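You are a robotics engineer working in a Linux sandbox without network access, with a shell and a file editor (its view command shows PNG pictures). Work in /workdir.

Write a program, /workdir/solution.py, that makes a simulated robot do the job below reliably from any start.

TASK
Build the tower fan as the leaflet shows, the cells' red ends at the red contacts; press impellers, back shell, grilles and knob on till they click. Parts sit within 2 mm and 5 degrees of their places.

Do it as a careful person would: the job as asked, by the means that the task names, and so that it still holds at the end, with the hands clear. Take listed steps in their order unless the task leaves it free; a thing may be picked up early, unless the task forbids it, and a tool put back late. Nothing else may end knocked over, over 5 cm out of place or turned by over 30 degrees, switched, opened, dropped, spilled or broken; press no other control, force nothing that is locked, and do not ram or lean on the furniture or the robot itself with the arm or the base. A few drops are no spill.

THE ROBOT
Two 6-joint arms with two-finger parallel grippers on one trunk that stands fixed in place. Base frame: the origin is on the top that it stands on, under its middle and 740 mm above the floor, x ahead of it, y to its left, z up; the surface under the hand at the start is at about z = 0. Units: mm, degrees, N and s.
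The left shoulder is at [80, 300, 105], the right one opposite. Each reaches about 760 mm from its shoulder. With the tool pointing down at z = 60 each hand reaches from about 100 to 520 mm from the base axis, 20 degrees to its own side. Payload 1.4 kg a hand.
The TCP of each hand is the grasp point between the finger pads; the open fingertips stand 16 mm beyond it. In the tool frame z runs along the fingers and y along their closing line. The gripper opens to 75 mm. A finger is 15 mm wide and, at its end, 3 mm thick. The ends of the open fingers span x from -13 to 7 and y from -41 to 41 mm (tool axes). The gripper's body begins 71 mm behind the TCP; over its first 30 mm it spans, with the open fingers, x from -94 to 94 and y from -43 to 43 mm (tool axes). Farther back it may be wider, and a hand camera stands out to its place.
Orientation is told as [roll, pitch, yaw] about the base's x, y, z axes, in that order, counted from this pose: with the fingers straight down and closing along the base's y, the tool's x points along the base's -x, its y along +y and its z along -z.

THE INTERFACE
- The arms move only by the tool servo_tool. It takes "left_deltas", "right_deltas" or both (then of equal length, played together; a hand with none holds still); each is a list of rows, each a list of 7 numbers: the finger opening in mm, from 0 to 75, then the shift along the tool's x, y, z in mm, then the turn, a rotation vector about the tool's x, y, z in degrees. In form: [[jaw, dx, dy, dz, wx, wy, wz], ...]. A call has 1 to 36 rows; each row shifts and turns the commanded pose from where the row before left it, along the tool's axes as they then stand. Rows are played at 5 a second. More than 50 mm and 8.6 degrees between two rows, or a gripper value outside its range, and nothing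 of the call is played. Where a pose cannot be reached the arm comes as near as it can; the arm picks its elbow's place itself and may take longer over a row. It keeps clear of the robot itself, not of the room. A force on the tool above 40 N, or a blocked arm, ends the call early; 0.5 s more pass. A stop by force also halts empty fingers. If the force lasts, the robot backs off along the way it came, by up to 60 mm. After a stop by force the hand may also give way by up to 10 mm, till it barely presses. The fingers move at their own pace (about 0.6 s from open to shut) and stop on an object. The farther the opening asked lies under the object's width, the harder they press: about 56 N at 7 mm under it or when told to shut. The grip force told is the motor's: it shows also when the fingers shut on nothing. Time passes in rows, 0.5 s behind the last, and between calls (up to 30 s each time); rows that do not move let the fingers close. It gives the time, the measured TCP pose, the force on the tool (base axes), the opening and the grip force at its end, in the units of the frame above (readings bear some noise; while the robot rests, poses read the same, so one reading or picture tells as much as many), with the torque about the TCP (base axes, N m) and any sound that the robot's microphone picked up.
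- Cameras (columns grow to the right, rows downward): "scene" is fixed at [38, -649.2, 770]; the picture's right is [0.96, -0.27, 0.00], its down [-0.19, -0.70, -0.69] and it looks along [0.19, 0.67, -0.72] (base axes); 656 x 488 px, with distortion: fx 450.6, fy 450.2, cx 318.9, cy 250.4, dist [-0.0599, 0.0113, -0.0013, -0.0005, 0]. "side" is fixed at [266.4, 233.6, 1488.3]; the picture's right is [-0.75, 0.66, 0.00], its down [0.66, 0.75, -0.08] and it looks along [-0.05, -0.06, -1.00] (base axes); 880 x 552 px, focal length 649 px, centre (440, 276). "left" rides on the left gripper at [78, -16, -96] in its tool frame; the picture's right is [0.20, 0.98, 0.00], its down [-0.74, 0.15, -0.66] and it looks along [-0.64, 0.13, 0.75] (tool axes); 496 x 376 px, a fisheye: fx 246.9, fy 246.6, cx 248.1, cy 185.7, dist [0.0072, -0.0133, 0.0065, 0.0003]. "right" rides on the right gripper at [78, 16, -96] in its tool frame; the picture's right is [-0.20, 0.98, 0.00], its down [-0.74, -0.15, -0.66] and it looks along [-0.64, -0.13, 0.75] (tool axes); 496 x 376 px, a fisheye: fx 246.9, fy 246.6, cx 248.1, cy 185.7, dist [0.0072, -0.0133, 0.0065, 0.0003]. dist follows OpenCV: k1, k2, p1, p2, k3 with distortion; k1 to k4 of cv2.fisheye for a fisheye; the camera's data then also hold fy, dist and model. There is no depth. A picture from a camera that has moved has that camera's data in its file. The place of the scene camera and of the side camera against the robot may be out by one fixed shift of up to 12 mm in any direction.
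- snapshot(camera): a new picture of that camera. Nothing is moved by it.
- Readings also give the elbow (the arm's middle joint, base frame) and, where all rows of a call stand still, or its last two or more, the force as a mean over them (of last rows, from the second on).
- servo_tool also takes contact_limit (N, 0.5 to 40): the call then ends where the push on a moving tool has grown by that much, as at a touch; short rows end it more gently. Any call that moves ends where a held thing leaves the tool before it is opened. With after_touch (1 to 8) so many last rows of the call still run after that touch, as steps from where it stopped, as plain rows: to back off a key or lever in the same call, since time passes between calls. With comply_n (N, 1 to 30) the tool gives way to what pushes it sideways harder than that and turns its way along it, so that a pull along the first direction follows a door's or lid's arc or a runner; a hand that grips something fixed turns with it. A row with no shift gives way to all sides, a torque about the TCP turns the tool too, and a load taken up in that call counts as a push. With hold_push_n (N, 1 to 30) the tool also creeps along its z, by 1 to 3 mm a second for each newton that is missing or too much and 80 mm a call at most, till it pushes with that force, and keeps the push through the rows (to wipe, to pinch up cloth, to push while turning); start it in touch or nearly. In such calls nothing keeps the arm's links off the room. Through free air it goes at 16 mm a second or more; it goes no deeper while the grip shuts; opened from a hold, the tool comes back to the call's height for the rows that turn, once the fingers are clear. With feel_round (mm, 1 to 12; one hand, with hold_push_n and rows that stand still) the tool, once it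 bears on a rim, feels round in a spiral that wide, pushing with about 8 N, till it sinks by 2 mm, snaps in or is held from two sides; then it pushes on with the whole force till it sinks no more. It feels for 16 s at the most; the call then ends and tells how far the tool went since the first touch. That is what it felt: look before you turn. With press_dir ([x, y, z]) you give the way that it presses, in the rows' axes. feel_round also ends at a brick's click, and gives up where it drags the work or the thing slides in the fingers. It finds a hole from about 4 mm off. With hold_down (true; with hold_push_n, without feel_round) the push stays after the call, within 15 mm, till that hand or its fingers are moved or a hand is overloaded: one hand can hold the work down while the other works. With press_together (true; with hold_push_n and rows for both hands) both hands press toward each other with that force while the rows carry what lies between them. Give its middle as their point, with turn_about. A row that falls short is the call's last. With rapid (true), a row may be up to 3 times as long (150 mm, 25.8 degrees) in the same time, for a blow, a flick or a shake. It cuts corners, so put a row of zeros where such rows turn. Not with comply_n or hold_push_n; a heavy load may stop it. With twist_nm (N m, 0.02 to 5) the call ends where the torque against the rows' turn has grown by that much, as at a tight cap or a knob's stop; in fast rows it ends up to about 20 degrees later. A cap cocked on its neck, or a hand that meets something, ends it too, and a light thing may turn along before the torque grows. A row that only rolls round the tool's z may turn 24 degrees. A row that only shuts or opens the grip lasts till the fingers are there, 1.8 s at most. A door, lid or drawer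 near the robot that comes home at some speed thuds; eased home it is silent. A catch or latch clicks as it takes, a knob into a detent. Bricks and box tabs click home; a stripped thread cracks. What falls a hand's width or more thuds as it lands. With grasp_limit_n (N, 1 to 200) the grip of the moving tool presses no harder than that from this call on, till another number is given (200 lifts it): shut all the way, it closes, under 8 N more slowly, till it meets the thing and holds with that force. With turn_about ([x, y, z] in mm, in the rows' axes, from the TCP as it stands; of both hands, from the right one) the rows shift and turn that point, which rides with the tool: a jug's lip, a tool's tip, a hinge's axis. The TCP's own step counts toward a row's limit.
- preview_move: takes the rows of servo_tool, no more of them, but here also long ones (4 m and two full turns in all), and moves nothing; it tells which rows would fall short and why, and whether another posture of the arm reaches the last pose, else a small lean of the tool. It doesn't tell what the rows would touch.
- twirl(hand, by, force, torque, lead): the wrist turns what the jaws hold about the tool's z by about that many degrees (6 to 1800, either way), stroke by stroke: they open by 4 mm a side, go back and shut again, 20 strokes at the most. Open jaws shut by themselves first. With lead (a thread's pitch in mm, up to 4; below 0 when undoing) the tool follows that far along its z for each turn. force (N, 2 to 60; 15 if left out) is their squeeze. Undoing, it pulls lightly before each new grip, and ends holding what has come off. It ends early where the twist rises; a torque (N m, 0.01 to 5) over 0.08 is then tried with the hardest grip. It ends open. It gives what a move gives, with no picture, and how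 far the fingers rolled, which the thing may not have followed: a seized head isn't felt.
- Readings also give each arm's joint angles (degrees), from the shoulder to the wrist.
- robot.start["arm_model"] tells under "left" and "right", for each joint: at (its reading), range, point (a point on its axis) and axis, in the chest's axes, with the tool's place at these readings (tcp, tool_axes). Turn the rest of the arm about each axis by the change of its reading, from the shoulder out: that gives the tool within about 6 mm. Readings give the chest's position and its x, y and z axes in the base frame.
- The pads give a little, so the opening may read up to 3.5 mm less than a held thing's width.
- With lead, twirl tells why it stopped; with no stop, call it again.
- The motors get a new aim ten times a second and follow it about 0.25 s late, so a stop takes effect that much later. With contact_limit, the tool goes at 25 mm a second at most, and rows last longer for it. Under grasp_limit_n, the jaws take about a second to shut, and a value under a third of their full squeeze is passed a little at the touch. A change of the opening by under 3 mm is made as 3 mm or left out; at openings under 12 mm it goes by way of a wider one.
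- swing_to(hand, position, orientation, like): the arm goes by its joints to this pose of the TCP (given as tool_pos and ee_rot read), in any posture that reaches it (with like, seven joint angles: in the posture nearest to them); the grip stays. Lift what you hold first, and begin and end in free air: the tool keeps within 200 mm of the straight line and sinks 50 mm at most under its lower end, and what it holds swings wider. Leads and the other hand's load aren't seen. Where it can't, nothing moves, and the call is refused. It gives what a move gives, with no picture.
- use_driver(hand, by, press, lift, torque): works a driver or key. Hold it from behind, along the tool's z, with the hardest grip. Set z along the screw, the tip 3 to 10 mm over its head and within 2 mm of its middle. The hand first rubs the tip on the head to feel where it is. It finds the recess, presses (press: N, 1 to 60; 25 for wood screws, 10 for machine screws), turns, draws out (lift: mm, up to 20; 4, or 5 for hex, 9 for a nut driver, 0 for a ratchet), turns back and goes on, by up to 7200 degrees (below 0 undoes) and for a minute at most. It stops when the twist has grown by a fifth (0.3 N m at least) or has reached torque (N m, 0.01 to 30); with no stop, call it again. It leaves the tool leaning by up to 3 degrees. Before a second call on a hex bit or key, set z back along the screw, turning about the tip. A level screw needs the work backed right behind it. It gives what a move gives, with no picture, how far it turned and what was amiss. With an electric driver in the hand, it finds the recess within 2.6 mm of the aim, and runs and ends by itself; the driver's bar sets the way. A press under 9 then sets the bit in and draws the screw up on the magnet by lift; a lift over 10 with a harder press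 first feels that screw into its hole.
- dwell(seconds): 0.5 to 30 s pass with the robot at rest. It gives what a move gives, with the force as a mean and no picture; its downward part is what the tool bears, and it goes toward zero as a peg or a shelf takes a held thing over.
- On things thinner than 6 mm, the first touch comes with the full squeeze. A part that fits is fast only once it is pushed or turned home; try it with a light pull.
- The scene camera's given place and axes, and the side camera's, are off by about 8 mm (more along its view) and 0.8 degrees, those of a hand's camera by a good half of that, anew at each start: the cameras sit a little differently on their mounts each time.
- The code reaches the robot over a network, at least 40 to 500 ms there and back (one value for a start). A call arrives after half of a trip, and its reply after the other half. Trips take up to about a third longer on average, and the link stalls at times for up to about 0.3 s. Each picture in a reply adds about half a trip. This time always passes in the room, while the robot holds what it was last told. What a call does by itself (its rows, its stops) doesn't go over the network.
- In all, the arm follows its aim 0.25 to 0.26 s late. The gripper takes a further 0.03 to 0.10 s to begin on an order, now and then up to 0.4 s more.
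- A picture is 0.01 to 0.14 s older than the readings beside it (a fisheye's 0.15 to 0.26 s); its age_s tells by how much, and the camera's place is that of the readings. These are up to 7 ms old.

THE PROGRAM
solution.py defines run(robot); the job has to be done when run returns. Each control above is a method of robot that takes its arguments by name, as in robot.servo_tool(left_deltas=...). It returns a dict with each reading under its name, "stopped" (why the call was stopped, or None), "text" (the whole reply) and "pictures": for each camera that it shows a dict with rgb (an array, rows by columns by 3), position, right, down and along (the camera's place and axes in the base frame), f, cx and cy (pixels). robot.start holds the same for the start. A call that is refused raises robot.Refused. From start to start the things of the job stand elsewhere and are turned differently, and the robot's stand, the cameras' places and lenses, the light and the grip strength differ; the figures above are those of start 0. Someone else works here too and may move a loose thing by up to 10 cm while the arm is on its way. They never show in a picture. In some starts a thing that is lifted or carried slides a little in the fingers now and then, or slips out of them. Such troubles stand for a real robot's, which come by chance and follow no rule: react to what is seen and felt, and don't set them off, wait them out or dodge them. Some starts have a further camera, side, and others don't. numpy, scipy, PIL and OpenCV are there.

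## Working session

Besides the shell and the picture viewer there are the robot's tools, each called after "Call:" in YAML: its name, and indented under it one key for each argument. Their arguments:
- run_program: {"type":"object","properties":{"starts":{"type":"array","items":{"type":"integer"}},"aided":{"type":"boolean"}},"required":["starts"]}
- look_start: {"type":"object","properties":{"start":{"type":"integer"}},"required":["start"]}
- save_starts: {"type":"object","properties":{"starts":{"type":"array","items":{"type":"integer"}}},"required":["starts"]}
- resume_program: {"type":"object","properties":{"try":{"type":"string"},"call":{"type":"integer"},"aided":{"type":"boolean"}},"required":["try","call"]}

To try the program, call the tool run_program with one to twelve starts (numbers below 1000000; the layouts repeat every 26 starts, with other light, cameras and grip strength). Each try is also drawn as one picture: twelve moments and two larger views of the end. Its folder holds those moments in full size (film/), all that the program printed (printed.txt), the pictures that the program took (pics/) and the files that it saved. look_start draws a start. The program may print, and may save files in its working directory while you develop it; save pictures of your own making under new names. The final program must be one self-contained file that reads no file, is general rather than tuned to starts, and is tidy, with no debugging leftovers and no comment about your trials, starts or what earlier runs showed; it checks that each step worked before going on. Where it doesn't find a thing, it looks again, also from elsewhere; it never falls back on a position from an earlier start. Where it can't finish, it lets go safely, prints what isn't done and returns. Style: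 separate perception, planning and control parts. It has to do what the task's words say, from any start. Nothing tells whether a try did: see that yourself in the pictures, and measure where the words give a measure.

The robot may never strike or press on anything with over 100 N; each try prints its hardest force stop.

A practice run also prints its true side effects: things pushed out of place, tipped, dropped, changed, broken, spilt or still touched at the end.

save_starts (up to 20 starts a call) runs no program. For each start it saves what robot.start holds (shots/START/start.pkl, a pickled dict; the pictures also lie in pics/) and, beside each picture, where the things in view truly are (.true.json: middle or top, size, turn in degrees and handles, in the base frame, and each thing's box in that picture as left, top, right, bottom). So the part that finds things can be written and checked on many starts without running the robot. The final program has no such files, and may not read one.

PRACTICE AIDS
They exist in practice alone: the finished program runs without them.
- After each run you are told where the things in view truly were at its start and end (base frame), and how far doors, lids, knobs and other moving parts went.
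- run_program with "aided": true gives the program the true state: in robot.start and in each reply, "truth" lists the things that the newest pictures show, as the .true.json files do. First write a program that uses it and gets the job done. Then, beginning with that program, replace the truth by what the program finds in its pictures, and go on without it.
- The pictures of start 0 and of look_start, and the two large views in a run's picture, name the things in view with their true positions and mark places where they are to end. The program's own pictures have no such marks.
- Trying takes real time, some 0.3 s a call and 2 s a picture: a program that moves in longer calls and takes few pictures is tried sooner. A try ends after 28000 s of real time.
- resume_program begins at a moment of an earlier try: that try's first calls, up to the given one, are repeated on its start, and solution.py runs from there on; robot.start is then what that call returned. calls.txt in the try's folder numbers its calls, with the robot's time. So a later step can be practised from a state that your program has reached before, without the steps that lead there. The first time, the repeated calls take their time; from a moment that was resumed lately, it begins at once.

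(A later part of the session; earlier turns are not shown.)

```bash
cd /workdir && cat src/e_fit.py src/f_rig.py src/g_find.py
```

```text
# ============================================================ perception: fitting

class Fit:
    """A thing's pose in the camera's frame, and how well the picture bears it out."""

    def __init__(self, seen_at, information, matched, shown, total):
        self.seen_at, self.information, self.matched = seen_at, information, matched
        self.support = matched / max(shown, 1)
        self.shown = shown / max(total, 1)


def outline_for(outline_of, seen_at, coarseness=1.0):
    eye = inv(seen_at)[:3, 3]
    return outline_of(eye, coarseness * max(1.0, norm(eye) / 120))


def fit_outline(picture, outline_of, expected, spread, reaches, hidden=None, start=None, coarseness=1.0):
    """Fits a thing that is expected at a pose in the camera's frame, give or take a twist of the size spread.

    Blur moves all edges a little toward their darker sides; that shift is fitted along with the pose.
    """
    hidden = picture.hidden if hidden is None else hidden
    seen_at = expected if start is None else start
    prior = np.diag(1 / np.square([*spread, 0.15]))
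    for count, reach in enumerate(reaches):
        if count % 3 == 0:
            outline = outline_for(outline_of, seen_at, coarseness)
        offset, strength, slope = match_outline(picture, outline, seen_at, reach, hidden)
        slope = np.hstack([slope, np.ones((len(slope), 1))])
        pull, step = prior @ np.append(twist_of(inv(seen_at) @ expected), 0), np.zeros(7)
        for _ in range(2):
            weight = 0.25 * edge_weights(offset - slope @ step, strength, reach)
            information = slope.T @ (slope * weight[:, None])
            step = np.linalg.solve(information + prior, slope.T @ (weight * offset) + pull)
        seen_at = moved(seen_at, step[:6])
    matched = np.sum((abs(offset - slope @ step) < 0.85) & (strength > 2.5))
    shared = information[6, :6]
    information = information[:6, :6] - np.outer(shared, shared) / (information[6, 6] + prior[6, 6])
    return Fit(seen_at, information, matched, len(offset), len(outline))


def closing_in(reach):
    """Search widths in pixels, from reach down to the finest."""
    return [max(2, round(reach * 0.72 ** step)) for step in range(3 + round(math.log(reach / 2) / 0.33))]


def seek(picture, outline_of, seen_at, reach, hidden):
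    """Shifts a pose across the view, by up to reach pixels, till its outline lies on edges. Gives a score, too."""
    outline = placed(seen_at, outline_for(outline_of, seen_at, 2.0))
    pixels = picture.project(outline[:, :3])
    along = picture.project(outline[:, :3] + 0.01 * outline[:, 3:6]) - pixels
    across = 2 * along[:, ::-1] * (1, -1) / (norm(along)[:, None] + 1e-9)
    steps = 2.0 * np.arange(-math.ceil(reach / 2), math.ceil(reach / 2) + 1)
    shifts = np.stack(np.meshgrid(steps, steps), -1).reshape(-1, 1, 2)
    change = (picture.sample(pixels + shifts + across) - picture.sample(pixels + shifts - across)) * outline[:, 6:]
    scores = (np.clip(change.sum(2) / 20, -0.5, 1) * (picture.lookup(hidden, pixels + shifts) == 0)).mean(1)
    middle = outline[:, :3].mean(0)
    there = picture.rays(picture.project(middle) + shifts[scores.argmax(), 0]) * norm(middle)
    return scores.max(), pose(there - middle) @ seen_at


# A finger's corners, with y counted outward from its pad: the tip, then up its outer edge, and up its back edge.
FINGER_FRONT = np.array([[4.8, 0, 16.2], [6.4, 1.8, 13.6], [7.0, 6.4, -13.5], [7.4, 23.2, -54.6], [4.5, 23.4, -61.8]])
FINGER_BACK = np.array([[-56.0, 1.7, -43.4], [-8.2, -0.4, 14.1], [4.8, 0, 16.2]])


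def finger(corners, jaw, side):
    return (corners + (0, jaw / 2, 0)) * (1, side, 1)


def finger_outline(jaw):
    edges = [FINGER_FRONT, FINGER_BACK] if jaw > 60 else [FINGER_FRONT]
    return np.vstack([polyline(finger(corners, jaw, side), 2, np.multiply(RED, side))
                      for side in (-1, 1) for corners in edges])


def hide_hand(picture, mount):
    """Marks what the hand itself covers in the picture."""
    tool = inv(mount)
    for side in (-1, 1):
        tip = np.vstack([FINGER_FRONT[:3], FINGER_BACK[1:], (-31, 0, -16)])
        root = np.vstack([FINGER_FRONT[2:], (-31, 0, -16), (-80, 0, -68), (-60, 20, -68), (8, 23, -68), (8, 0, -68)])
        for corners in (tip, root):
            picture.cover(picture.hidden, apply(tool, finger(corners, picture.jaw, side)), 2)
    plate = [(x, y, z) for x, z in ((7, -69), (7, -95), (-40, -69)) for y in np.linspace(-52, 52, 5)]
    picture.cover(picture.hidden, apply(tool, plate), 3)


def fit_mount(pictures, nominal):
    """Where the camera sits on the tool, from the fingers' outlines. Gives the pose and its information matrix."""
    prior = np.diag(1 / np.square([4, 4, 7, 0.5, 0.5, 0.5]))
    best = (-1, nominal, prior)
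    for depth in (0, -8, 8):
        mount = moved(nominal, (0, 0, depth, 0, 0, 0))
        for reach in [20] + closing_in(20):
            information, pull, matched = prior.copy(), prior @ twist_of(inv(mount) @ nominal), 0
            for picture in pictures:
                offset, strength, slope = match_outline(picture, finger_outline(picture.jaw), inv(mount), reach,
                                                        picture.hidden)
                weight = edge_weights(offset, strength, reach) * 0.1 / len(pictures)
                slope = -slope @ adjoint(mount)
                information += slope.T @ (slope * weight[:, None])
                pull += slope.T @ (weight * offset)
                matched += np.sum((abs(offset) < 0.7) & (strength > 2.5))
            mount = moved(mount, np.linalg.solve(information, pull))
        best = max(best, (matched, mount, information), key=lambda found: found[0])
    return best[1:]


# ======================================================= perception: self-calibration

class Rig:
    """Turns an arm's readings into true poses of its tool and camera.

    Its unknowns are, six each: the joints' offsets, their play, and small errors in the poses of the arm's base,
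    of the fingers on the wrist, and of the camera on the tool.
    """
    EXPECTED = np.array([0, 0.7, 0, 0, 0, 0] + [0.15, 0.05, 0.02, 0.06, 0.12, 0.09] + [0, 0, -2, 0, -0.9, 0]
                        + [1, 0.4, -2.9, 0, 0, 0] + [0] * 6)
    SPREAD = np.array([1, 1, 1, 3, 3, 3] + [0.03] * 6 + [15, 15, 6, 0.3, 0.3, 0.2] + [1, 1, 1.5, 0.3, 0.3, 0.1] + [4] * 6)

    def __init__(self, side, home):
        """The readings of the TCP's place are nearly true at the joint angles home."""
        self.side = side
        self.values = self.EXPECTED.copy()
        self.seen_mount = flat(78, -16 * side, -96, 90 - 11.6 * side) @ pose(turn=(-41, 0, 0))
        self.adjust(0)
        at_home = adjoint(inv(forward(side, home)))[:3] @ self.camera_slope(home, np.zeros(6))
        at_home[:, 24:] = 0
        self.prior = np.diag(1 / self.SPREAD ** 2) + at_home.T @ at_home / 1.5 ** 2

    def learn_mount(self, pictures):
        self.seen_mount, self.prior[24:, 24:] = fit_mount(pictures, self.seen_mount)
        self.adjust(0)

    def adjust(self, change):
        self.values = self.values + change
        self.offset, self.play = self.values[:6], self.values[6:12]
        foot = pose(ARM_BASE * (1, self.side, 1))
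        self.base = moved(foot, self.values[12:18]) @ inv(foot)
        self.fingers = moved(np.eye(4), self.values[18:24])
        self.mount = moved(self.seen_mount, self.values[24:])

    def angles(self, q, way):
        """The links' angles, for readings q and the way (-1 to 1) that each joint last turned."""
        return q + self.offset - self.play * way

    def tool(self, angles):
        return self.base @ forward(self.side, angles) @ self.fingers

    def solve(self, tool):
        return inverse(self.side, inv(self.base) @ tool @ inv(self.fingers))

    def camera(self, q, way):
        return self.tool(self.angles(q, way)) @ self.mount

    def camera_slope(self, q, way):
        """The camera's twist, in the base frame, for a unit of each unknown."""
        angles = self.angles(q, way)
        joints, tool = jacobian(self.side, angles, np.zeros(3)), self.tool(angles)
        return np.hstack([joints, -joints * way, adjoint(pose(ARM_BASE * (1, self.side, 1))), adjoint(tool),
                          adjoint(tool @ self.mount)])


def calibrate(rigs, places, sightings, rounds):
    """Adjusts the rigs, and the level poses of the things in places, to the sightings (view, thing, fit)."""
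    size = len(Rig.SPREAD)
    first = {rig: size * n for n, rig in enumerate(rigs)}
    first.update({thing: size * len(rigs) + 3 * n for n, thing in enumerate(places)})
    total = size * len(rigs) + 3 * len(places)
    floor = np.diag(np.square([0.25] * 3 + [0.12] * 3))
    for count in range(rounds):
        information, pull = np.eye(total) * 1e-3, np.zeros(total)
        for rig in rigs:
            own = slice(first[rig], first[rig] + size)
            information[own, own] = rig.prior
            pull[own] = rig.prior @ (Rig.EXPECTED - rig.values)
        slopes = {view: (view.camera, view.rig.camera_slope(view.q, view.way)) for view in {s[0] for s in sightings}}
        for view, thing, fit in sightings:
            camera, slope = slopes[view]
            seen = camera @ fit.seen_at
            miss = twist_of(inv(seen) @ places[thing])
            slope = np.hstack([adjoint(inv(seen)) @ slope, -np.eye(6)[:, [0, 1, 5]]])
            weight = np.linalg.solve(np.eye(6) + fit.information @ floor, fit.information)
            weight /= 1 + miss @ weight @ miss / (12 * 8.0 ** max(0, rounds - count - 2))
            own = np.r_[first[view.rig]:first[view.rig] + size, first[thing]:first[thing] + 3]
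            information[np.ix_(own, own)] += slope.T @ weight @ slope
            pull[own] += slope.T @ weight @ miss
        change = np.linalg.solve(information, pull)
        for rig in rigs:
            rig.adjust(change[first[rig]:first[rig] + size])
        for thing in places:
            x, y, yaw = change[first[thing]:first[thing] + 3]
            places[thing] = places[thing] @ flat(x, y, 0, yaw)


class View:
    """A picture, with the readings of the arm that took it."""

    def __init__(self, picture, rig, q, way):
        self.picture, self.rig, self.q, self.way = picture, rig, q, way

    @property
    def camera(self):
        return self.rig.camera(self.q, self.way)

    def on_level(self, pixels, z):
        """The points at the height z that show at these pixels."""
        camera = self.camera
        rays = self.picture.rays(pixels) @ camera[:3, :3].T
        return camera[:3, 3] + rays * ((z - camera[2, 3]) / np.minimum(rays[..., 2:], -0.05))


# ===================================================== perception: finding the parts

CRADLE_HEIGHT = 8.0                                     # a cell may lie in a cradle


@functools.lru_cache(24)
def colour_masks(picture):
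    """Which pixels have the table's colour, and which that of some part."""
    light = np.log(picture.rgb + 8)
    tone = np.stack([light[..., 1], light[..., 1] - light[..., 0], light[..., 2] - light[..., 1]], -1)
    brown = (picture.hidden == 0) & (abs(tone[..., 1] + 0.15) < 0.15) & (abs(tone[..., 2] + 0.2) < 0.14)
    table = np.median(tone[brown][::7], 0) if brown.sum() > 3000 else np.array([4.65, -0.13, -0.15])
    bright, green, blue = (tone - table).transpose(2, 0, 1)
    return {'table': (abs(bright) < 0.45) & (abs(green) < 0.1) & (abs(blue) < 0.11),
            'pale': (bright > 0.22) & (blue > 0.02) & (blue < 0.4) & (green > 0) & (green < 0.35),
            'dark': (bright < -0.28) & (abs(green - 0.1) < 0.2) & (blue < 0.4),
            'yellow': (blue < -0.4) & (green < 0.12) & (green > -0.35),
            'lime': (blue < -0.17) & (green > 0.14) & (bright > 0.15),
            'leaf': (green > 0.35) & (blue < 0.05) & (bright < 0.4),
            'blue': green + blue > 0.7}


def from_above(view, colour, places):
    """Which of the places show the colour, and which are in plain sight."""
    points = apply(inv(view.camera), places)
    pixels = view.picture.project(points)
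    plain = (view.picture.lookup(view.picture.hidden, pixels) == 0) & (points[..., 2] > 0)
    return view.picture.lookup(colour_masks(view.picture)[colour], pixels) & plain, plain


def grid(centre, half, cell, z):
    steps = cell * np.arange(-round(half / cell), round(half / cell) + 1)
    return np.stack(np.broadcast_arrays(centre[0] + steps[:, None], centre[1] + steps, z), -1)


def spread_over(values, kernel):
    return cv2.filter2D(values.astype(np.float32), -1, kernel.astype(np.float32), borderType=cv2.BORDER_CONSTANT)


def blue_bars(view):
    """Rough poses of the blue bars of a shell's size in a view, the likeliest first."""
    places, patch = grid(view.camera[:2, 3], 450, 6, 30), grid((0, 0), SHELL_END + 30, 6, 0)
    blue, plain = from_above(view, 'blue', places)
    if blue.sum() < 70:
        return []
    yaws, scores = np.arange(0, 180, 6), []
    for yaw in yaws:
        along, across, _ = abs(patch @ rot((0, 0, yaw))).transpose(2, 0, 1)
        inside, around = (along < SHELL_END) & (across < SHELL_HALF), (along < SHELL_END + 25) & (across < 50)
        scores.append(spread_over(blue, 2.7 * inside - around) - spread_over(plain, 0.7 * inside))
    best, which = np.max(scores, 0), np.argmax(scores, 0)
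    bars = []
    while len(bars) < 2 and best.max() > 60:
        at = np.unravel_index(best.argmax(), best.shape)
        bars.append(flat(*places[at][:2], 0, yaws[which[at]]))
        local = apply(inv(bars[-1]), places)
        best[(abs(local[..., 0]) < 2 * SHELL_END) & (abs(local[..., 1]) < 55)] = 0
    return bars


def fit_bar(view, outline_of, guesses, spread=(25, 15, 12, 3, 3, 5)):
    """The best fit of a shell's outline, starting from each of some rough poses."""
    world = inv(view.camera)
    rough = [fit_outline(view.picture, outline_of, world @ guess, spread, (14, 11, 8, 6, 4, 3), coarseness=3)
             for guess in guesses]
    best = max(rough, key=lambda fit: fit.matched * fit.support)
    return fit_outline(view.picture, outline_of, best.seen_at, spread, (6, 4, 3, 2))


def find_shell(views, outline_of, z, taken=None):
    """A shell's rough pose, from views that may be out by some degrees, or None. It isn't near the pose taken."""
    found = []
    for view in sorted(views, key=lambda view: -colour_masks(view.picture)['blue'].sum()):
        for bar in blue_bars(view):
            if taken is not None and abs((inv(taken) @ bar)[1, 3]) < 45:
                continue
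            fit = fit_bar(view, outline_of, [bar @ flat(x, 0, z, yaw) for yaw in (0, 180) for x in (0, -30, 30)])
            if fit.support > 0.8 and fit.shown > 0.3:
                found.append((fit.shown * fit.support ** 8, levelled(view.camera @ fit.seen_at, z)))
                if fit.support > 0.92 and fit.shown > 0.5:
                    return found[-1][1]
    return max(found, key=lambda item: item[0])[1] if found else None


def sight_front_shell(view, shell, widely):
    """A fit of the empty front shell near its known pose, or None."""
    shifts = itertools.product((0, -25, 25), (0, -20, 20)) if widely else [(0, 0)]
    fit = fit_bar(view, front_outline, [shell @ flat(x, y) for x, y in shifts])
    near = norm((view.camera @ fit.seen_at - shell)[:3, 3]) < (45 if widely else 15)
    return fit if near and fit.support > 0.72 and fit.shown > 0.2 else None


def levelled(frame, z):
    return flat(frame[0, 3], frame[1, 3], z, yaw_of(frame))


def sight(view, kind, guess, doubt, yaws=(0,), hidden=None):
    """The best fit of a part that lies level, within doubt mm of the guess and turned by one of the yaws."""
    picture, world = view.picture, inv(view.camera)
    hidden = picture.hidden if hidden is None else hidden
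    if kind is BACK:
        return fit_bar(view, kind.outline, [guess], (doubt, doubt, 3, 1, 1, 3))
    reach = doubt * picture.focal[0] / norm((world @ guess)[:3, 3])
    starts = sorted((seek(picture, kind.outline, world @ guess @ flat(0, 0, 0, yaw), reach, hidden) for yaw in yaws),
                    key=lambda start: -start[0])
    fits = [fit_outline(picture, kind.outline, world @ levelled(view.camera @ start, guess[2, 3]),
                        (doubt, doubt, 1 + doubt / 6, 0.4, 0.4, 8), (5, 4, 3, 2, 2), hidden, start)
            for _, start in starts[:2]]
    return max(fits, key=lambda fit: fit.support)


def blobs(view, colour, inner, outer, z, least):
    """Places where a ring or spot of the colour, with these radii and at that height, stands out."""
    places = grid(view.camera[:2, 3], 340, 3.5, z)
    (coloured, plain), (table, _) = from_above(view, colour, places), from_above(view, 'table', places)
    radius = norm(grid((0, 0), outer + 30, 3.5, 0))
    within, around, beyond = (radius >= inner) & (radius <= outer), abs(radius - outer - 14) < 4, radius > outer + 16

    def share(mask, kernel):
        return spread_over(mask, kernel) / (spread_over(plain, kernel) + 0.05 * kernel.sum())

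    likely = (spread_over(plain, within) > 0.6 * within.sum()) & (share(table, beyond) > 0.15)
    score = cv2.GaussianBlur((share(coloured, within) - 1.2 * share(coloured, around)) * likely, (0, 0), 0.7)
    return places[(score > least) & (score >= cv2.dilate(score, (radius < outer + 6).astype(np.uint8))), :2]


# Kinds that look alike from afar, and the inner radius, outer radius, height and least contrast of their spot.
SPOTS = [((MOTOR, DUCT, GRILLE), 14, 25, 22, 0.17), ((KNOB,), 0, 11, 12, 0.5), ((IMPELLER,), 0, 16, 7, 0.35),
         ((CELL,), 0, 16, 12, 0.25), ((BOARD,), 0, 20, 1, 0.2)]


def detect(view, kinds):
    """The small parts of these kinds that a view shows plainly, as (kind, pose, merit)."""
    found = []
    for alike, *spot in SPOTS:
        if not set(alike) & set(kinds):
            continue
        for x, y in blobs(view, alike[0].colour, *spot):
            tries = [(kind, sight(view, kind, flat(x, y, CRADLE_HEIGHT / 2 * (kind is CELL)), 12,
                                  np.arange(0, kind.period or 1, 10))) for kind in alike]
            kind, fit = max(tries, key=lambda tried: tried[1].support)
            seen = view.camera @ fit.seen_at
            if kind in kinds and fit.support > 0.7 and fit.shown > 0.6 and abs(seen[2, 3]) < 12 and tilt_of(seen) < 3:
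                found.append((kind, seen, fit.support ** 3 * fit.shown * 200 / norm(fit.seen_at[:3, 3])))
    return found
```

```bash
cd /workdir && cat src/h_world.py src/k_plan.py
```

```text
# ===================================================== perception: the model of the room

MAP_CELL = 8.0
MAP = np.stack(np.broadcast_arrays(np.arange(-300, 900, MAP_CELL)[:, None], np.arange(-960, 960, MAP_CELL), 0.0), -1)
LEAFLET_HALF, LEAFLET_TOP, LEAFLET_LEAN = 214, 270, 31  # it faces the robot and leans away from it
WALL_GAP = 14.0                                         # between the table's edge and a wall

# A post (x, y, radius, top) is an upright cylinder on the table. These are the feet of the mast and the arms.
FIXTURES = np.array([(0, 0, 56, 57), (0, 0, 34, 116)]
                    + [(ARM_BASE[0], side * ARM_BASE[1] + y, 45, 59) for side in (-1, 1) for y in range(-72, 73, 24)])


@dataclass(eq=False)
class Part:
    """A part, with its pose on the table or, once it is built in, in the front shell's frame."""
    kind: Kind
    pose: np.ndarray
    merit: float = 1.0


def bodies_at(posts, frame):
    """Posts moved to a level frame."""
    return [(*apply(frame, (x, y, 0))[:2], radius, top + frame[2, 3]) for x, y, radius, top in posts]


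def overlap(first, second):
    a, b = (np.array(bodies_at(part.kind.bodies, part.pose)) for part in (first, second))
    return (a[:, None, 2] + b[:, 2] - norm(a[:, None, :2] - b[:, :2])).max()


def map_index(points):
    at = np.clip(np.rint((np.asarray(points)[..., :2] - MAP[0, 0, :2]) / MAP_CELL), 0, np.array(MAP.shape[:2]) - 1)
    return at[..., 0].astype(int), at[..., 1].astype(int)


def distance_from(mask):
    return MAP_CELL * cv2.distanceTransform((~mask).astype(np.uint8), cv2.DIST_L2, 5)


def corner_distance(first, second):
    """The distance from a body, given those from two of its faces; below 0 inside."""
    return np.hypot(np.maximum(first, 0), np.maximum(second, 0)) + np.minimum(np.maximum(first, second), 0)


def in_view(picture, camera, places):
    """How well, from 0 to 1, a camera at a pose shows each of the places."""
    points = apply(inv(camera), places)
    return np.clip((370 - norm(points)) / 120, 0, 1) * (picture.lookup(picture.hidden, picture.project(points)) == 0)


class World:
    """What is known of the table and the things on it."""

    def __init__(self):
        self.shell = None
        self.loose, self.built = [], []
        self.views = []
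        self.table = self.edges = self.leaflet = self.clutter = None
        self.doubt = np.ones(MAP.shape[:2])             # how well a part may lie unseen at each place
        self.mishaps = []                               # (rig, tool's pose) where a step did not work

    def draw_map(self):
        """Maps the bare table and its edges, the leaflet, and dark low things such as the cells' cradle."""
        table, pale, dark, seen = sums = np.zeros((4, *MAP.shape[:2]))
        for view in self.views:
            masks = [from_above(view, colour, MAP) for colour in ('table', 'pale', 'dark')]
            sums += np.minimum(1, 300 / norm(MAP - view.camera[:3, 3])) ** 3 * [*(mask for mask, _ in masks), masks[0][1]]
        self.table = table > 0.5 * pale + 0.05
        plain = table > 0.45 * seen + 0.02
        xs, ys = MAP[plain.sum(1) > 30, 0, 0], MAP[0, plain.sum(0) > 30, 1]
        self.edges = np.array([[xs[0], ys[0]], [xs[-1], ys[-1]]])
        ahead, aside, _ = grid((0, 0), LEAFLET_HALF + 40, MAP_CELL, 0).transpose(2, 0, 1)
        inside, near = (ahead >= 0) & (abs(aside) < LEAFLET_HALF), abs(ahead + 1) < 32
        score = spread_over((table - pale) / (seen + 0.02), near * (1.0 - 2 * inside))
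        score[MAP[..., 0] > self.edges[1, 0] - 60] = 0
        self.leaflet = MAP[np.unravel_index(score.argmax(), score.shape)][:2] - (MAP_CELL / 2, 0)
        low = (dark > 0.7 * seen) & (self.inside(MAP) > 15) & (MAP[..., 0] > ARM_BASE[0] + 50)
        low &= (abs(apply(inv(self.shell), MAP)) > (SHELL_END + 30, 45, 99)).any(2)
        low = cv2.morphologyEx(low.astype(np.uint8), cv2.MORPH_OPEN, np.ones((3, 3), np.uint8)) > 0
        self.clutter = [(x, y, 0.7 * MAP_CELL, CRADLE_HEIGHT + 3) for x, y, _ in MAP[low]]

    def from_leaflet(self, points):
        x, y, z = np.moveaxis(points, -1, 0)
        front = (self.leaflet[0] - x) * math.cos(LEAFLET_LEAN * RAD) + z * math.sin(LEAFLET_LEAN * RAD)
        return corner_distance(front, abs(y - self.leaflet[1]) - LEAFLET_HALF)

    def headroom(self, points):
        """How far each point is from the leaflet, and from walls at the table's far edge and sides."""
        to_walls = np.minimum((self.edges[1] - points[:, :2]).min(1), points[:, 1] - self.edges[0, 1]) + WALL_GAP
        return np.minimum(to_walls, corner_distance(self.from_leaflet(points), points[:, 2] - LEAFLET_TOP))

    def inside(self, places):
        """How far each place is from the table's edges and the leaflet; below 0 beyond them."""
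        to_edges = np.minimum(places[..., :2] - self.edges[0], self.edges[1] - places[..., :2]).min(-1)
        return np.minimum(to_edges, self.from_leaflet(places))

    def start_over(self):
        """Forgets the loose parts, and finds the back shell anew."""
        self.loose, self.doubt = [], np.ones(MAP.shape[:2])
        self.seek_back_shell(self.views)

    def seek_back_shell(self, views):
        back = find_shell(views, back_outline, 0, self.shell) if self.lacks(BACK) else None
        if back is not None:
            self.note(BACK, back, 9)

    def take_stock(self, view):
        """Takes in the small parts that a view shows, and forgets those in whose place it shows bare table."""
        for part in list(self.loose):
            spots = apply(part.pose, [(x + radius * 0.6 * math.cos(angle), y + radius * 0.6 * math.sin(angle), top / 2)
                                      for x, y, radius, top in part.kind.bodies for angle in range(6)])
            if from_above(view, 'table', spots)[0].mean() > 0.9 and in_view(view.picture, view.camera, spots).min() > 0.9:
                self.lose(part, part.pose)
        self.doubt *= 1 - 0.8 * in_view(view.picture, view.camera, MAP)
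        for found in detect(view, KIT):
            self.note(*found)
        self.weed_out()

    def lose(self, part, frame):
        """Takes in that a part is somewhere round a frame, or farther off."""
        self.loose = [other for other in self.loose if other is not part]
        self.doubt += 0.1 + 3 * (norm(MAP - frame[:3, 3]) < 140)

    def note(self, kind, seen, merit):
        """Takes in that a part was seen at a pose, and gives the part."""
        for part in self.loose:
            if part.kind is kind and norm((part.pose - seen)[:2, 3]) < 17:
                if merit > part.merit / 2:
                    turns = round(wrap(yaw_of(part.pose) - yaw_of(seen)) / (kind.period or 360))
                    part.pose = levelled(seen @ flat(0, 0, 0, turns * kind.period), lying_height(kind, seen))
                part.merit += merit
                return part
        self.loose.append(Part(kind, levelled(seen, lying_height(kind, seen)), merit))
        return self.loose[-1]

    def weed_out(self):
        """Forgets parts that lie off the table, or where another one or the front shell is."""
        kept = [Part(BACK, self.shell)]
        for part in sorted(self.loose, key=lambda part: -part.merit * (0.3 if part.kind is KNOB else 1)):
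            if self.inside(part.pose[:3, 3]) > -5 and all(overlap(part, other) < 12 for other in kept):
                kept.append(part)
        self.loose = kept[1:]

    def of_kind(self, kind):
        return [part for part in self.loose if part.kind is kind]

    def lacks(self, kind):
        """Whether fewer parts of a kind are well known than the fan needs."""
        return sum(part.kind is kind and part.merit > 0.45 for part in self.loose + self.built) < KIT[kind]

    def blame(self, rig, tool):
        """How like a pose of an arm's tool is to those where a step did not work."""
        return sum(math.exp(-norm(twist_of(inv(tool) @ other) / (25, 25, 25, 14, 14, 30)) ** 2)
                   for blamed, other in self.mishaps if blamed is rig)

    def posts(self, without=None):
        """All low things on the table."""
        rows = self.clutter + bodies_at(in_line(SHELL_END + 3, 32, 0) + in_line(SHELL_END + 26, 38, -15), self.shell)
        for part in self.built:
            rows += bodies_at(part.kind.bodies, self.shell @ part.pose)
        for part in self.loose:
            rows += bodies_at(part.kind.bodies, part.pose) if part is not without else []
        return np.array(rows)


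def lying_height(kind, seen):
    return CRADLE_HEIGHT if kind is CELL and seen[2, 3] > CRADLE_HEIGHT / 2 else 0.0


def sight_part(view, part, doubt):
    """A fit of a loose part near its known pose, or None if it isn't plainly seen there."""
    middle = apply(inv(view.camera), part.pose[:3, 3])
    if part.kind is not BACK and view.picture.lookup(view.picture.hidden, view.picture.project(middle)):
        return None
    fit = sight(view, part.kind, part.pose, doubt, (0, -17, 17) if part.kind is IMPELLER else (0,))
    return fit if fit.support > 0.72 and fit.shown > (0.25 if part.kind is BACK else 0.6) else None


def locate(view, part, doubt):
    """The level pose of a loose part as a close view shows it, or None."""
    eye, fits = view.camera[:3, 3], []
    for z in (0, CRADLE_HEIGHT) if part.kind is CELL else (0,):
        fit = sight_part(view, Part(part.kind, levelled(part.pose, z)), doubt)
        if fit:
            seen = view.camera @ fit.seen_at
            there = flat(*eye + (seen[:3, 3] - eye) * (z - eye[2]) / (seen[2, 3] - eye[2]), yaw_of(seen))
            fits.append(fit_outline(view.picture, part.kind.outline, inv(view.camera) @ there, (3, 3, 1, 0.4, 0.4, 3),
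                                    (4, 3, 2, 2)))
    if not fits:
        return None
    seen = view.camera @ max(fits, key=lambda fit: fit.matched).seen_at
    return levelled(seen, seen[2, 3])


def calibrate_on_parts(world, rigs, sightings):
    """Refines the rigs, the shell's pose and the parts' poses together; sightings are those of the shell."""
    marks = [part for part in world.loose if part.kind is not CELL]
    sightings = sightings + [(view, part, fit) for view in world.views for part in marks
                             if norm(part.pose[:3, 3] - view.camera[:3, 3]) < 340
                             for fit in [sight_part(view, part, 8)] if fit]
    places = {'shell': world.shell, **{part: part.pose for part in marks}}
    calibrate(rigs, places, sightings, 5)
    world.shell = places['shell']
    for part in marks:
        part.pose = places[part]


def built_outline(part, outline_of, eye, spacing):
    """A built-in part's outline in the front shell's frame."""
    return placed(part.pose, outline_of(apply(inv(part.pose), eye), spacing))


def unhidden(rows, eye, built):
    """An outline in the front shell's frame, without what the shell and the parts in it hide."""
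    closed = any(part.kind is BACK for part in built)
    rows = rows[rows[:, 2] > -4]
    for part in built:
        for x, y, radius, top in part.kind.bodies if not closed or part.kind is GRILLE else []:
            rows = in_sight(rows, eye, [(-1, radius - 0.3, 0.5, top - 0.8)], part.pose @ flat(x, y))
    return rows


def assembly_outline(built):
    """The outline function of the front shell with the parts that are built into it."""
    def free_of(kind):
        return [x for x in WELLS if not any(p.kind is kind and abs(p.pose[0, 3] - x) < 20 for p in built)]

    def outline(eye, spacing):
        back = [part for part in built if part.kind is BACK]
        if back:
            shown = [part for part in built if part.kind is GRILLE]
            rows = [built_outline(back[0], functools.partial(back_outline, collars=free_of(GRILLE)), eye, spacing)]
        else:
            shown = [part for part in built if part.kind in (DUCT, BOARD)
                     or part.kind is MOTOR and any(abs(part.pose[0, 3] - x) < 20 for x in free_of(DUCT))]
            rows = [front_outline(eye, spacing, free_of(MOTOR))]
        return unhidden(np.vstack(rows + [built_outline(part, part.kind.outline, eye, spacing) for part in shown]), eye, built)

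    return outline


def fit_seated(view, shell, part, built):
    """A fit of a part that should sit at its pose in the shell, beside others that are built in."""
    others = [other for other in built if part.kind is not BACK and norm((other.pose - part.pose)[:2, 3]) > 10]

    def outline(eye, spacing):
        eye = apply(part.pose, eye)
        return placed(inv(part.pose), unhidden(built_outline(part, part.kind.outline, eye, spacing), eye, others))

    return fit_outline(view.picture, outline, inv(view.camera) @ shell @ part.pose, (1, 1, 2, 1, 1, 5), (7, 5, 4, 3, 2, 2))


def fit_held(picture, kind, mount, gripped):
    """A fit of a held part near its pose as it was gripped or, if that is clearly better, slid or tilted."""
    def fit(held, reach, spread):
        expected = inv(mount) @ held
        start = expected if kind is BACK else seek(picture, kind.outline, expected, reach, picture.hidden)[1]
        return fit_outline(picture, kind.outline, expected, spread, (6, 5, 4, 3, 2, 2, 2), start=start)

    close = fit(gripped, 8, (2.5, 2.5, 1.2, 0.7, 0.7, 6))
    if close.support > 0.88:
        return close
    wide = max((fit(pose((0, 0, slide), (0, tilt, 0)) @ gripped @ flat(0, 0, 0, yaw), 14, (4, 4, 2.5, 2.5, 2.5, 8))
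                for slide in (0, 5) for tilt in (0, -7, 7) for yaw in ((0, -17, 17) if kind is IMPELLER else (0,))),
               key=lambda fit: fit.support)
    return wide if wide.support > close.support + 0.12 else close


def hiding(picture, kind, seen_at):
    """What the hand and a held part cover in a picture. The back shell leaves a view through its collars."""
    def covered(rings, margin):
        mask = np.zeros_like(picture.hidden)
        picture.cover(mask, apply(seen_at, np.vstack(rings)[:, :3]), margin)
        return mask

    rims = [ring(radius, z, 4, ANY, x, y) for x, y, radius, top in kind.bodies for z in (0, top)]
    hidden = np.max([covered(rims[first:first + 4], 3) for first in range(0, max(1, len(rims) - 2), 2)], 0)
    for x in WELLS if kind is BACK else []:
        hidden &= 1 - np.min([covered([ring(22, z, 2, ANY, x)], 0) for z in (COLLAR_TOP, COLLAR_FOOT)], 0)
    return hidden | picture.hidden


# ============================================================== planning: motions

def between(start, end, step=5.0):
    count = max(1, math.ceil(abs(end - start).max() / step))
    return [start + (end - start) * part / count for part in range(1, count + 1)]


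def raised(tool, height):
    return pose((0, 0, height)) @ tool


def foot_of(rig):
    return ARM_BASE[:2] * (1, rig.side)


def leaning(rig, tool, lean):
    """The pose with the fingers leaning away from the arm's base."""
    away = tool[:2, 3] - foot_of(rig)
    out = tool.copy()
    out[:3, :3] = rot(np.array([away[1], -away[0], 0]) / norm(away) * lean) @ tool[:3, :3]
    return out


def reach(rig, tool, margin=3.0):
    """Link angles for a pose of the tool, or None if they come too near the joints' ends."""
    angles = rig.solve(tool)
    return angles if angles is not None and joint_margin(angles - rig.offset) >= margin else None


def stance(rig, tool, margin=3.0):
    """Link angles that bring the TCP to its place, with the tool leaning outward no more than it must."""
    for lean in range(0, 66, 2):
        angles = reach(rig, leaning(rig, tool, lean), margin)
        if angles is not None:
            return angles
    return None


def straight(rig, start, end, step):
    """Link angles along a straight way between two poses of the tool."""
    twist = twist_of(inv(start) @ end)
    count = max(1, math.ceil(norm(twist[:3]) / step))
    path = [stance(rig, moved(start, twist * part / count), 1.5) for part in range(1, count + 1)]
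    if any(angles is None for angles in path):
        raise Trouble('a straight move is out of reach')
    return path


def lifted(rig, angles, height):
    """The angles with the shoulder turned back till the TCP is at least so high."""
    angles = angles.copy()
    for _ in range(3):
        tool = rig.tool(angles)
        if tool[2, 3] > height - 1:
            break
        angles[1] -= (height - tool[2, 3]) / max(norm(tool[:2, 3] - foot_of(rig)) - SHOULDER, 150) / RAD
    return angles


def balls(points, radius):
    """Rows (x, y, z, radius)."""
    points = np.array(points, float)
    return np.hstack([points, np.broadcast_to(radius, len(points))[:, None]])


def carried(frame, rows):
    return balls(apply(frame, rows[:, :3]), rows[:, 3])


MAST = balls(np.linspace((0, 0, 80), (-164, 0, 547), 16), 27)


@functools.lru_cache(64)
def hand_balls(side, jaw):
    """Balls that fill a hand, in the tool's frame; without the fingers if jaw is None."""
    rows = [balls([(x, y, z) for x in (-96, -46, 4) for y in (-42, 0, 42) for z in (-71, -125)], 0),
            balls([(85, -17 * side, -106), (-44, 0, -140)], (19, 33))]
    if jaw is not None:
        front = np.array([[5, 2, 17], [7, 4.3, 0], [7, 6.5, -14], [7, 15, -35], [7, 24, -58]])
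        back = np.array([[-8, 1, 16], [-20, 1, 0], [-32, 1, -14], [-49, 8, -35], [-66, 20, -62]])
        rows += [balls(finger(np.vstack([front, back, (front + back) / 2]), jaw, way), 0) for way in (-1, 1)]
    return np.vstack(rows)


def load_balls(kind, held):
    """Points round the underside of a held part, in the tool's frame."""
    rims = np.vstack([ring(radius, 0, 1.05 * radius, ANY, x, y)[:, :3] for x, y, radius, _ in kind.bodies])
    return balls(apply(held, rims), 0)


def link_balls(side, q):
    """Balls that fill the upper arm, those that fill the rest up to the wrist, and the tool's pose."""
    (_, shoulder, elbow, knuckle, wrist, _), axes, tool = chain(side, q)
    crest = elbow + 0.24 * (knuckle - elbow) @ rot(76 * axes[1])
    return (balls(np.linspace(shoulder, elbow, 6), (53, 45, 45, 45, 45, 50)),
            balls([*np.linspace(crest, knuckle, 5), wrist, wrist + 62 * side * axes[4]], (42, 36, 36, 36, 42, 35, 40)), tool)


def gap_to_posts(rows, posts):
    aside = norm(rows[:, None, :2] - posts[:, :2]) - posts[:, 2]
    return (corner_distance(aside, rows[:, 2:3] - posts[:, 3]) - rows[:, 3:]).min(initial=99)


def gap_to_balls(rows, others):
    return (norm(rows[:, None, :3] - others[:, :3]) - rows[:, 3:] - others[:, 3]).min()


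FOLDED = np.array([-12.0, 112, 80])                     # shoulder, elbow and wrist with the hand drawn in
TRAVEL_HEIGHT = 58.0                                    # over the tallest loose part


def parking(world, side):
    """Joint readings with the arm folded, and swung outward as far as there is room, and the balls that fill it."""
    for swing in range(-60, 1, 10):
        q = np.array([swing, *FOLDED, 90, 0])
        *links, tool = link_balls(side, q)
        rows = np.vstack([*links, carried(tool, hand_balls(side, 75))])
        if (world.headroom(rows[:, :3]) - rows[:, 3]).min() > 40:
            break
    return q, rows


class Space:
    """The room that an arm has while the other one is parked."""

    def __init__(self, world, rig, without=None):
        self.world, self.rig = world, rig
        self.posts = world.posts(without)
        self.robot = np.vstack([MAST, parking(world, -rig.side)[1]])

    def room(self, angles, hand):
        """How far the arm stays from anything, with the balls hand in its tool's frame; below 0 if it is inside.

        The robot keeps clear of itself by its readings, so that is how its own parts are placed here.
        """
        rig = self.rig
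        upper, rest, tool = link_balls(rig.side, angles - rig.offset)
        rows = carried(tool, hand)
        own = min(gap_to_balls(rows, upper), gap_to_posts(rows, FIXTURES), gap_to_balls(np.vstack([rows, rest]), self.robot))
        *links, tool = link_balls(rig.side, angles)
        rows = np.vstack([carried(rig.base @ tool @ rig.fingers, hand), carried(rig.base, np.vstack(links)[2:])])
        near = self.posts[norm(self.posts[:, :2] - tool[:2, 3]) < 230]
        return min(own - 3, gap_to_posts(rows[rows[:, 2] < 110], near), (self.world.headroom(rows[:, :3]) - rows[:, 3]).min() - 6)


def routes(space, start, goal, hand):
    """Paths of link angles from start to goal that keep the arm, with the balls hand, clear of things."""
    def room(path):
        return min(space.room(angles, hand) for angles in path)

    def drawn_in(angles, share):
        return np.concatenate([angles[:1], angles[1:4] + share * (FOLDED - angles[1:4]), angles[4:]])

    enough, tight = min(16, room([start]) - 1, room([goal]) - 1), []
    for share, extra in itertools.product((0, 0.4, 0.8), (0, 25, 50, 80)):
        height = TRAVEL_HEIGHT + hand[:, 2].max() + extra
        corners = [lifted(space.rig, drawn_in(angles, share), height) for angles in (start, goal)]
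        path = [lifted(space.rig, angles, height) for angles in between(*corners, 6)]
        path = between(start, corners[0]) + path + between(corners[1], goal, 4)
        lack = enough - room(path)
        if lack <= 0:
            yield path
        else:
            tight.append((lack, path))
    yield from (path for _, path in sorted(tight, key=lambda found: found[0])[:2])


def shell_views(world, rig):
    """Link angles for a few close views of the front shell, from different sides."""
    along = np.clip(apply(inv(world.shell), (*foot_of(rig), 0))[0], -100, 100)
    for spin, shift, height in ((70, 60, 115), (20, 0, 100), (-40, 60, 105), (-85, 0, 100)):
        away = apply(world.shell, (along + shift * rig.side, 0, 0))[:2] - foot_of(rig)
        place = foot_of(rig) + away * min(1, 440 / norm(away))
        yield stance(rig, flat(*place, height, bearing(away) + spin * rig.side) @ DOWN)


def best_view(world, rigs):
    """The rig and link angles for the view that shows most of what is in doubt."""
    places, best = MAP[::2, ::2], (-1, None, None)
    weak = sum(norm(MAP - part.pose[:3, 3]) < 50 for part in world.loose if part.merit < 0.45)
    doubt = (world.doubt * (1 + 10 * weak))[::2, ::2] * (world.inside(places) > 10)
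    doubt *= norm(places[..., None, :2] - FIXTURES[:, :2]).min(2) > 55
    for rig in rigs:
        space, picture = Space(world, rig), next(view.picture for view in reversed(world.views) if view.rig is rig)
        for heading, away, spin in itertools.product(range(-120, 121, 20), (200, 300, 400, 500), (-100, -50, 0, 50, 100)):
            angles = stance(rig, flat(*foot_of(rig), 125, heading) @ flat(away, 0, 0, spin) @ DOWN, 6)
            if angles is not None and space.room(angles, hand_balls(rig.side, 0)) > 25:
                tool = rig.tool(angles)
                gain = (doubt * in_view(picture, tool @ rig.mount, places)).sum() * (world.blame(rig, tool) < 0.5)
                best = max(best, (gain, rig, angles), key=lambda found: found[0])
    return best[1:]
```

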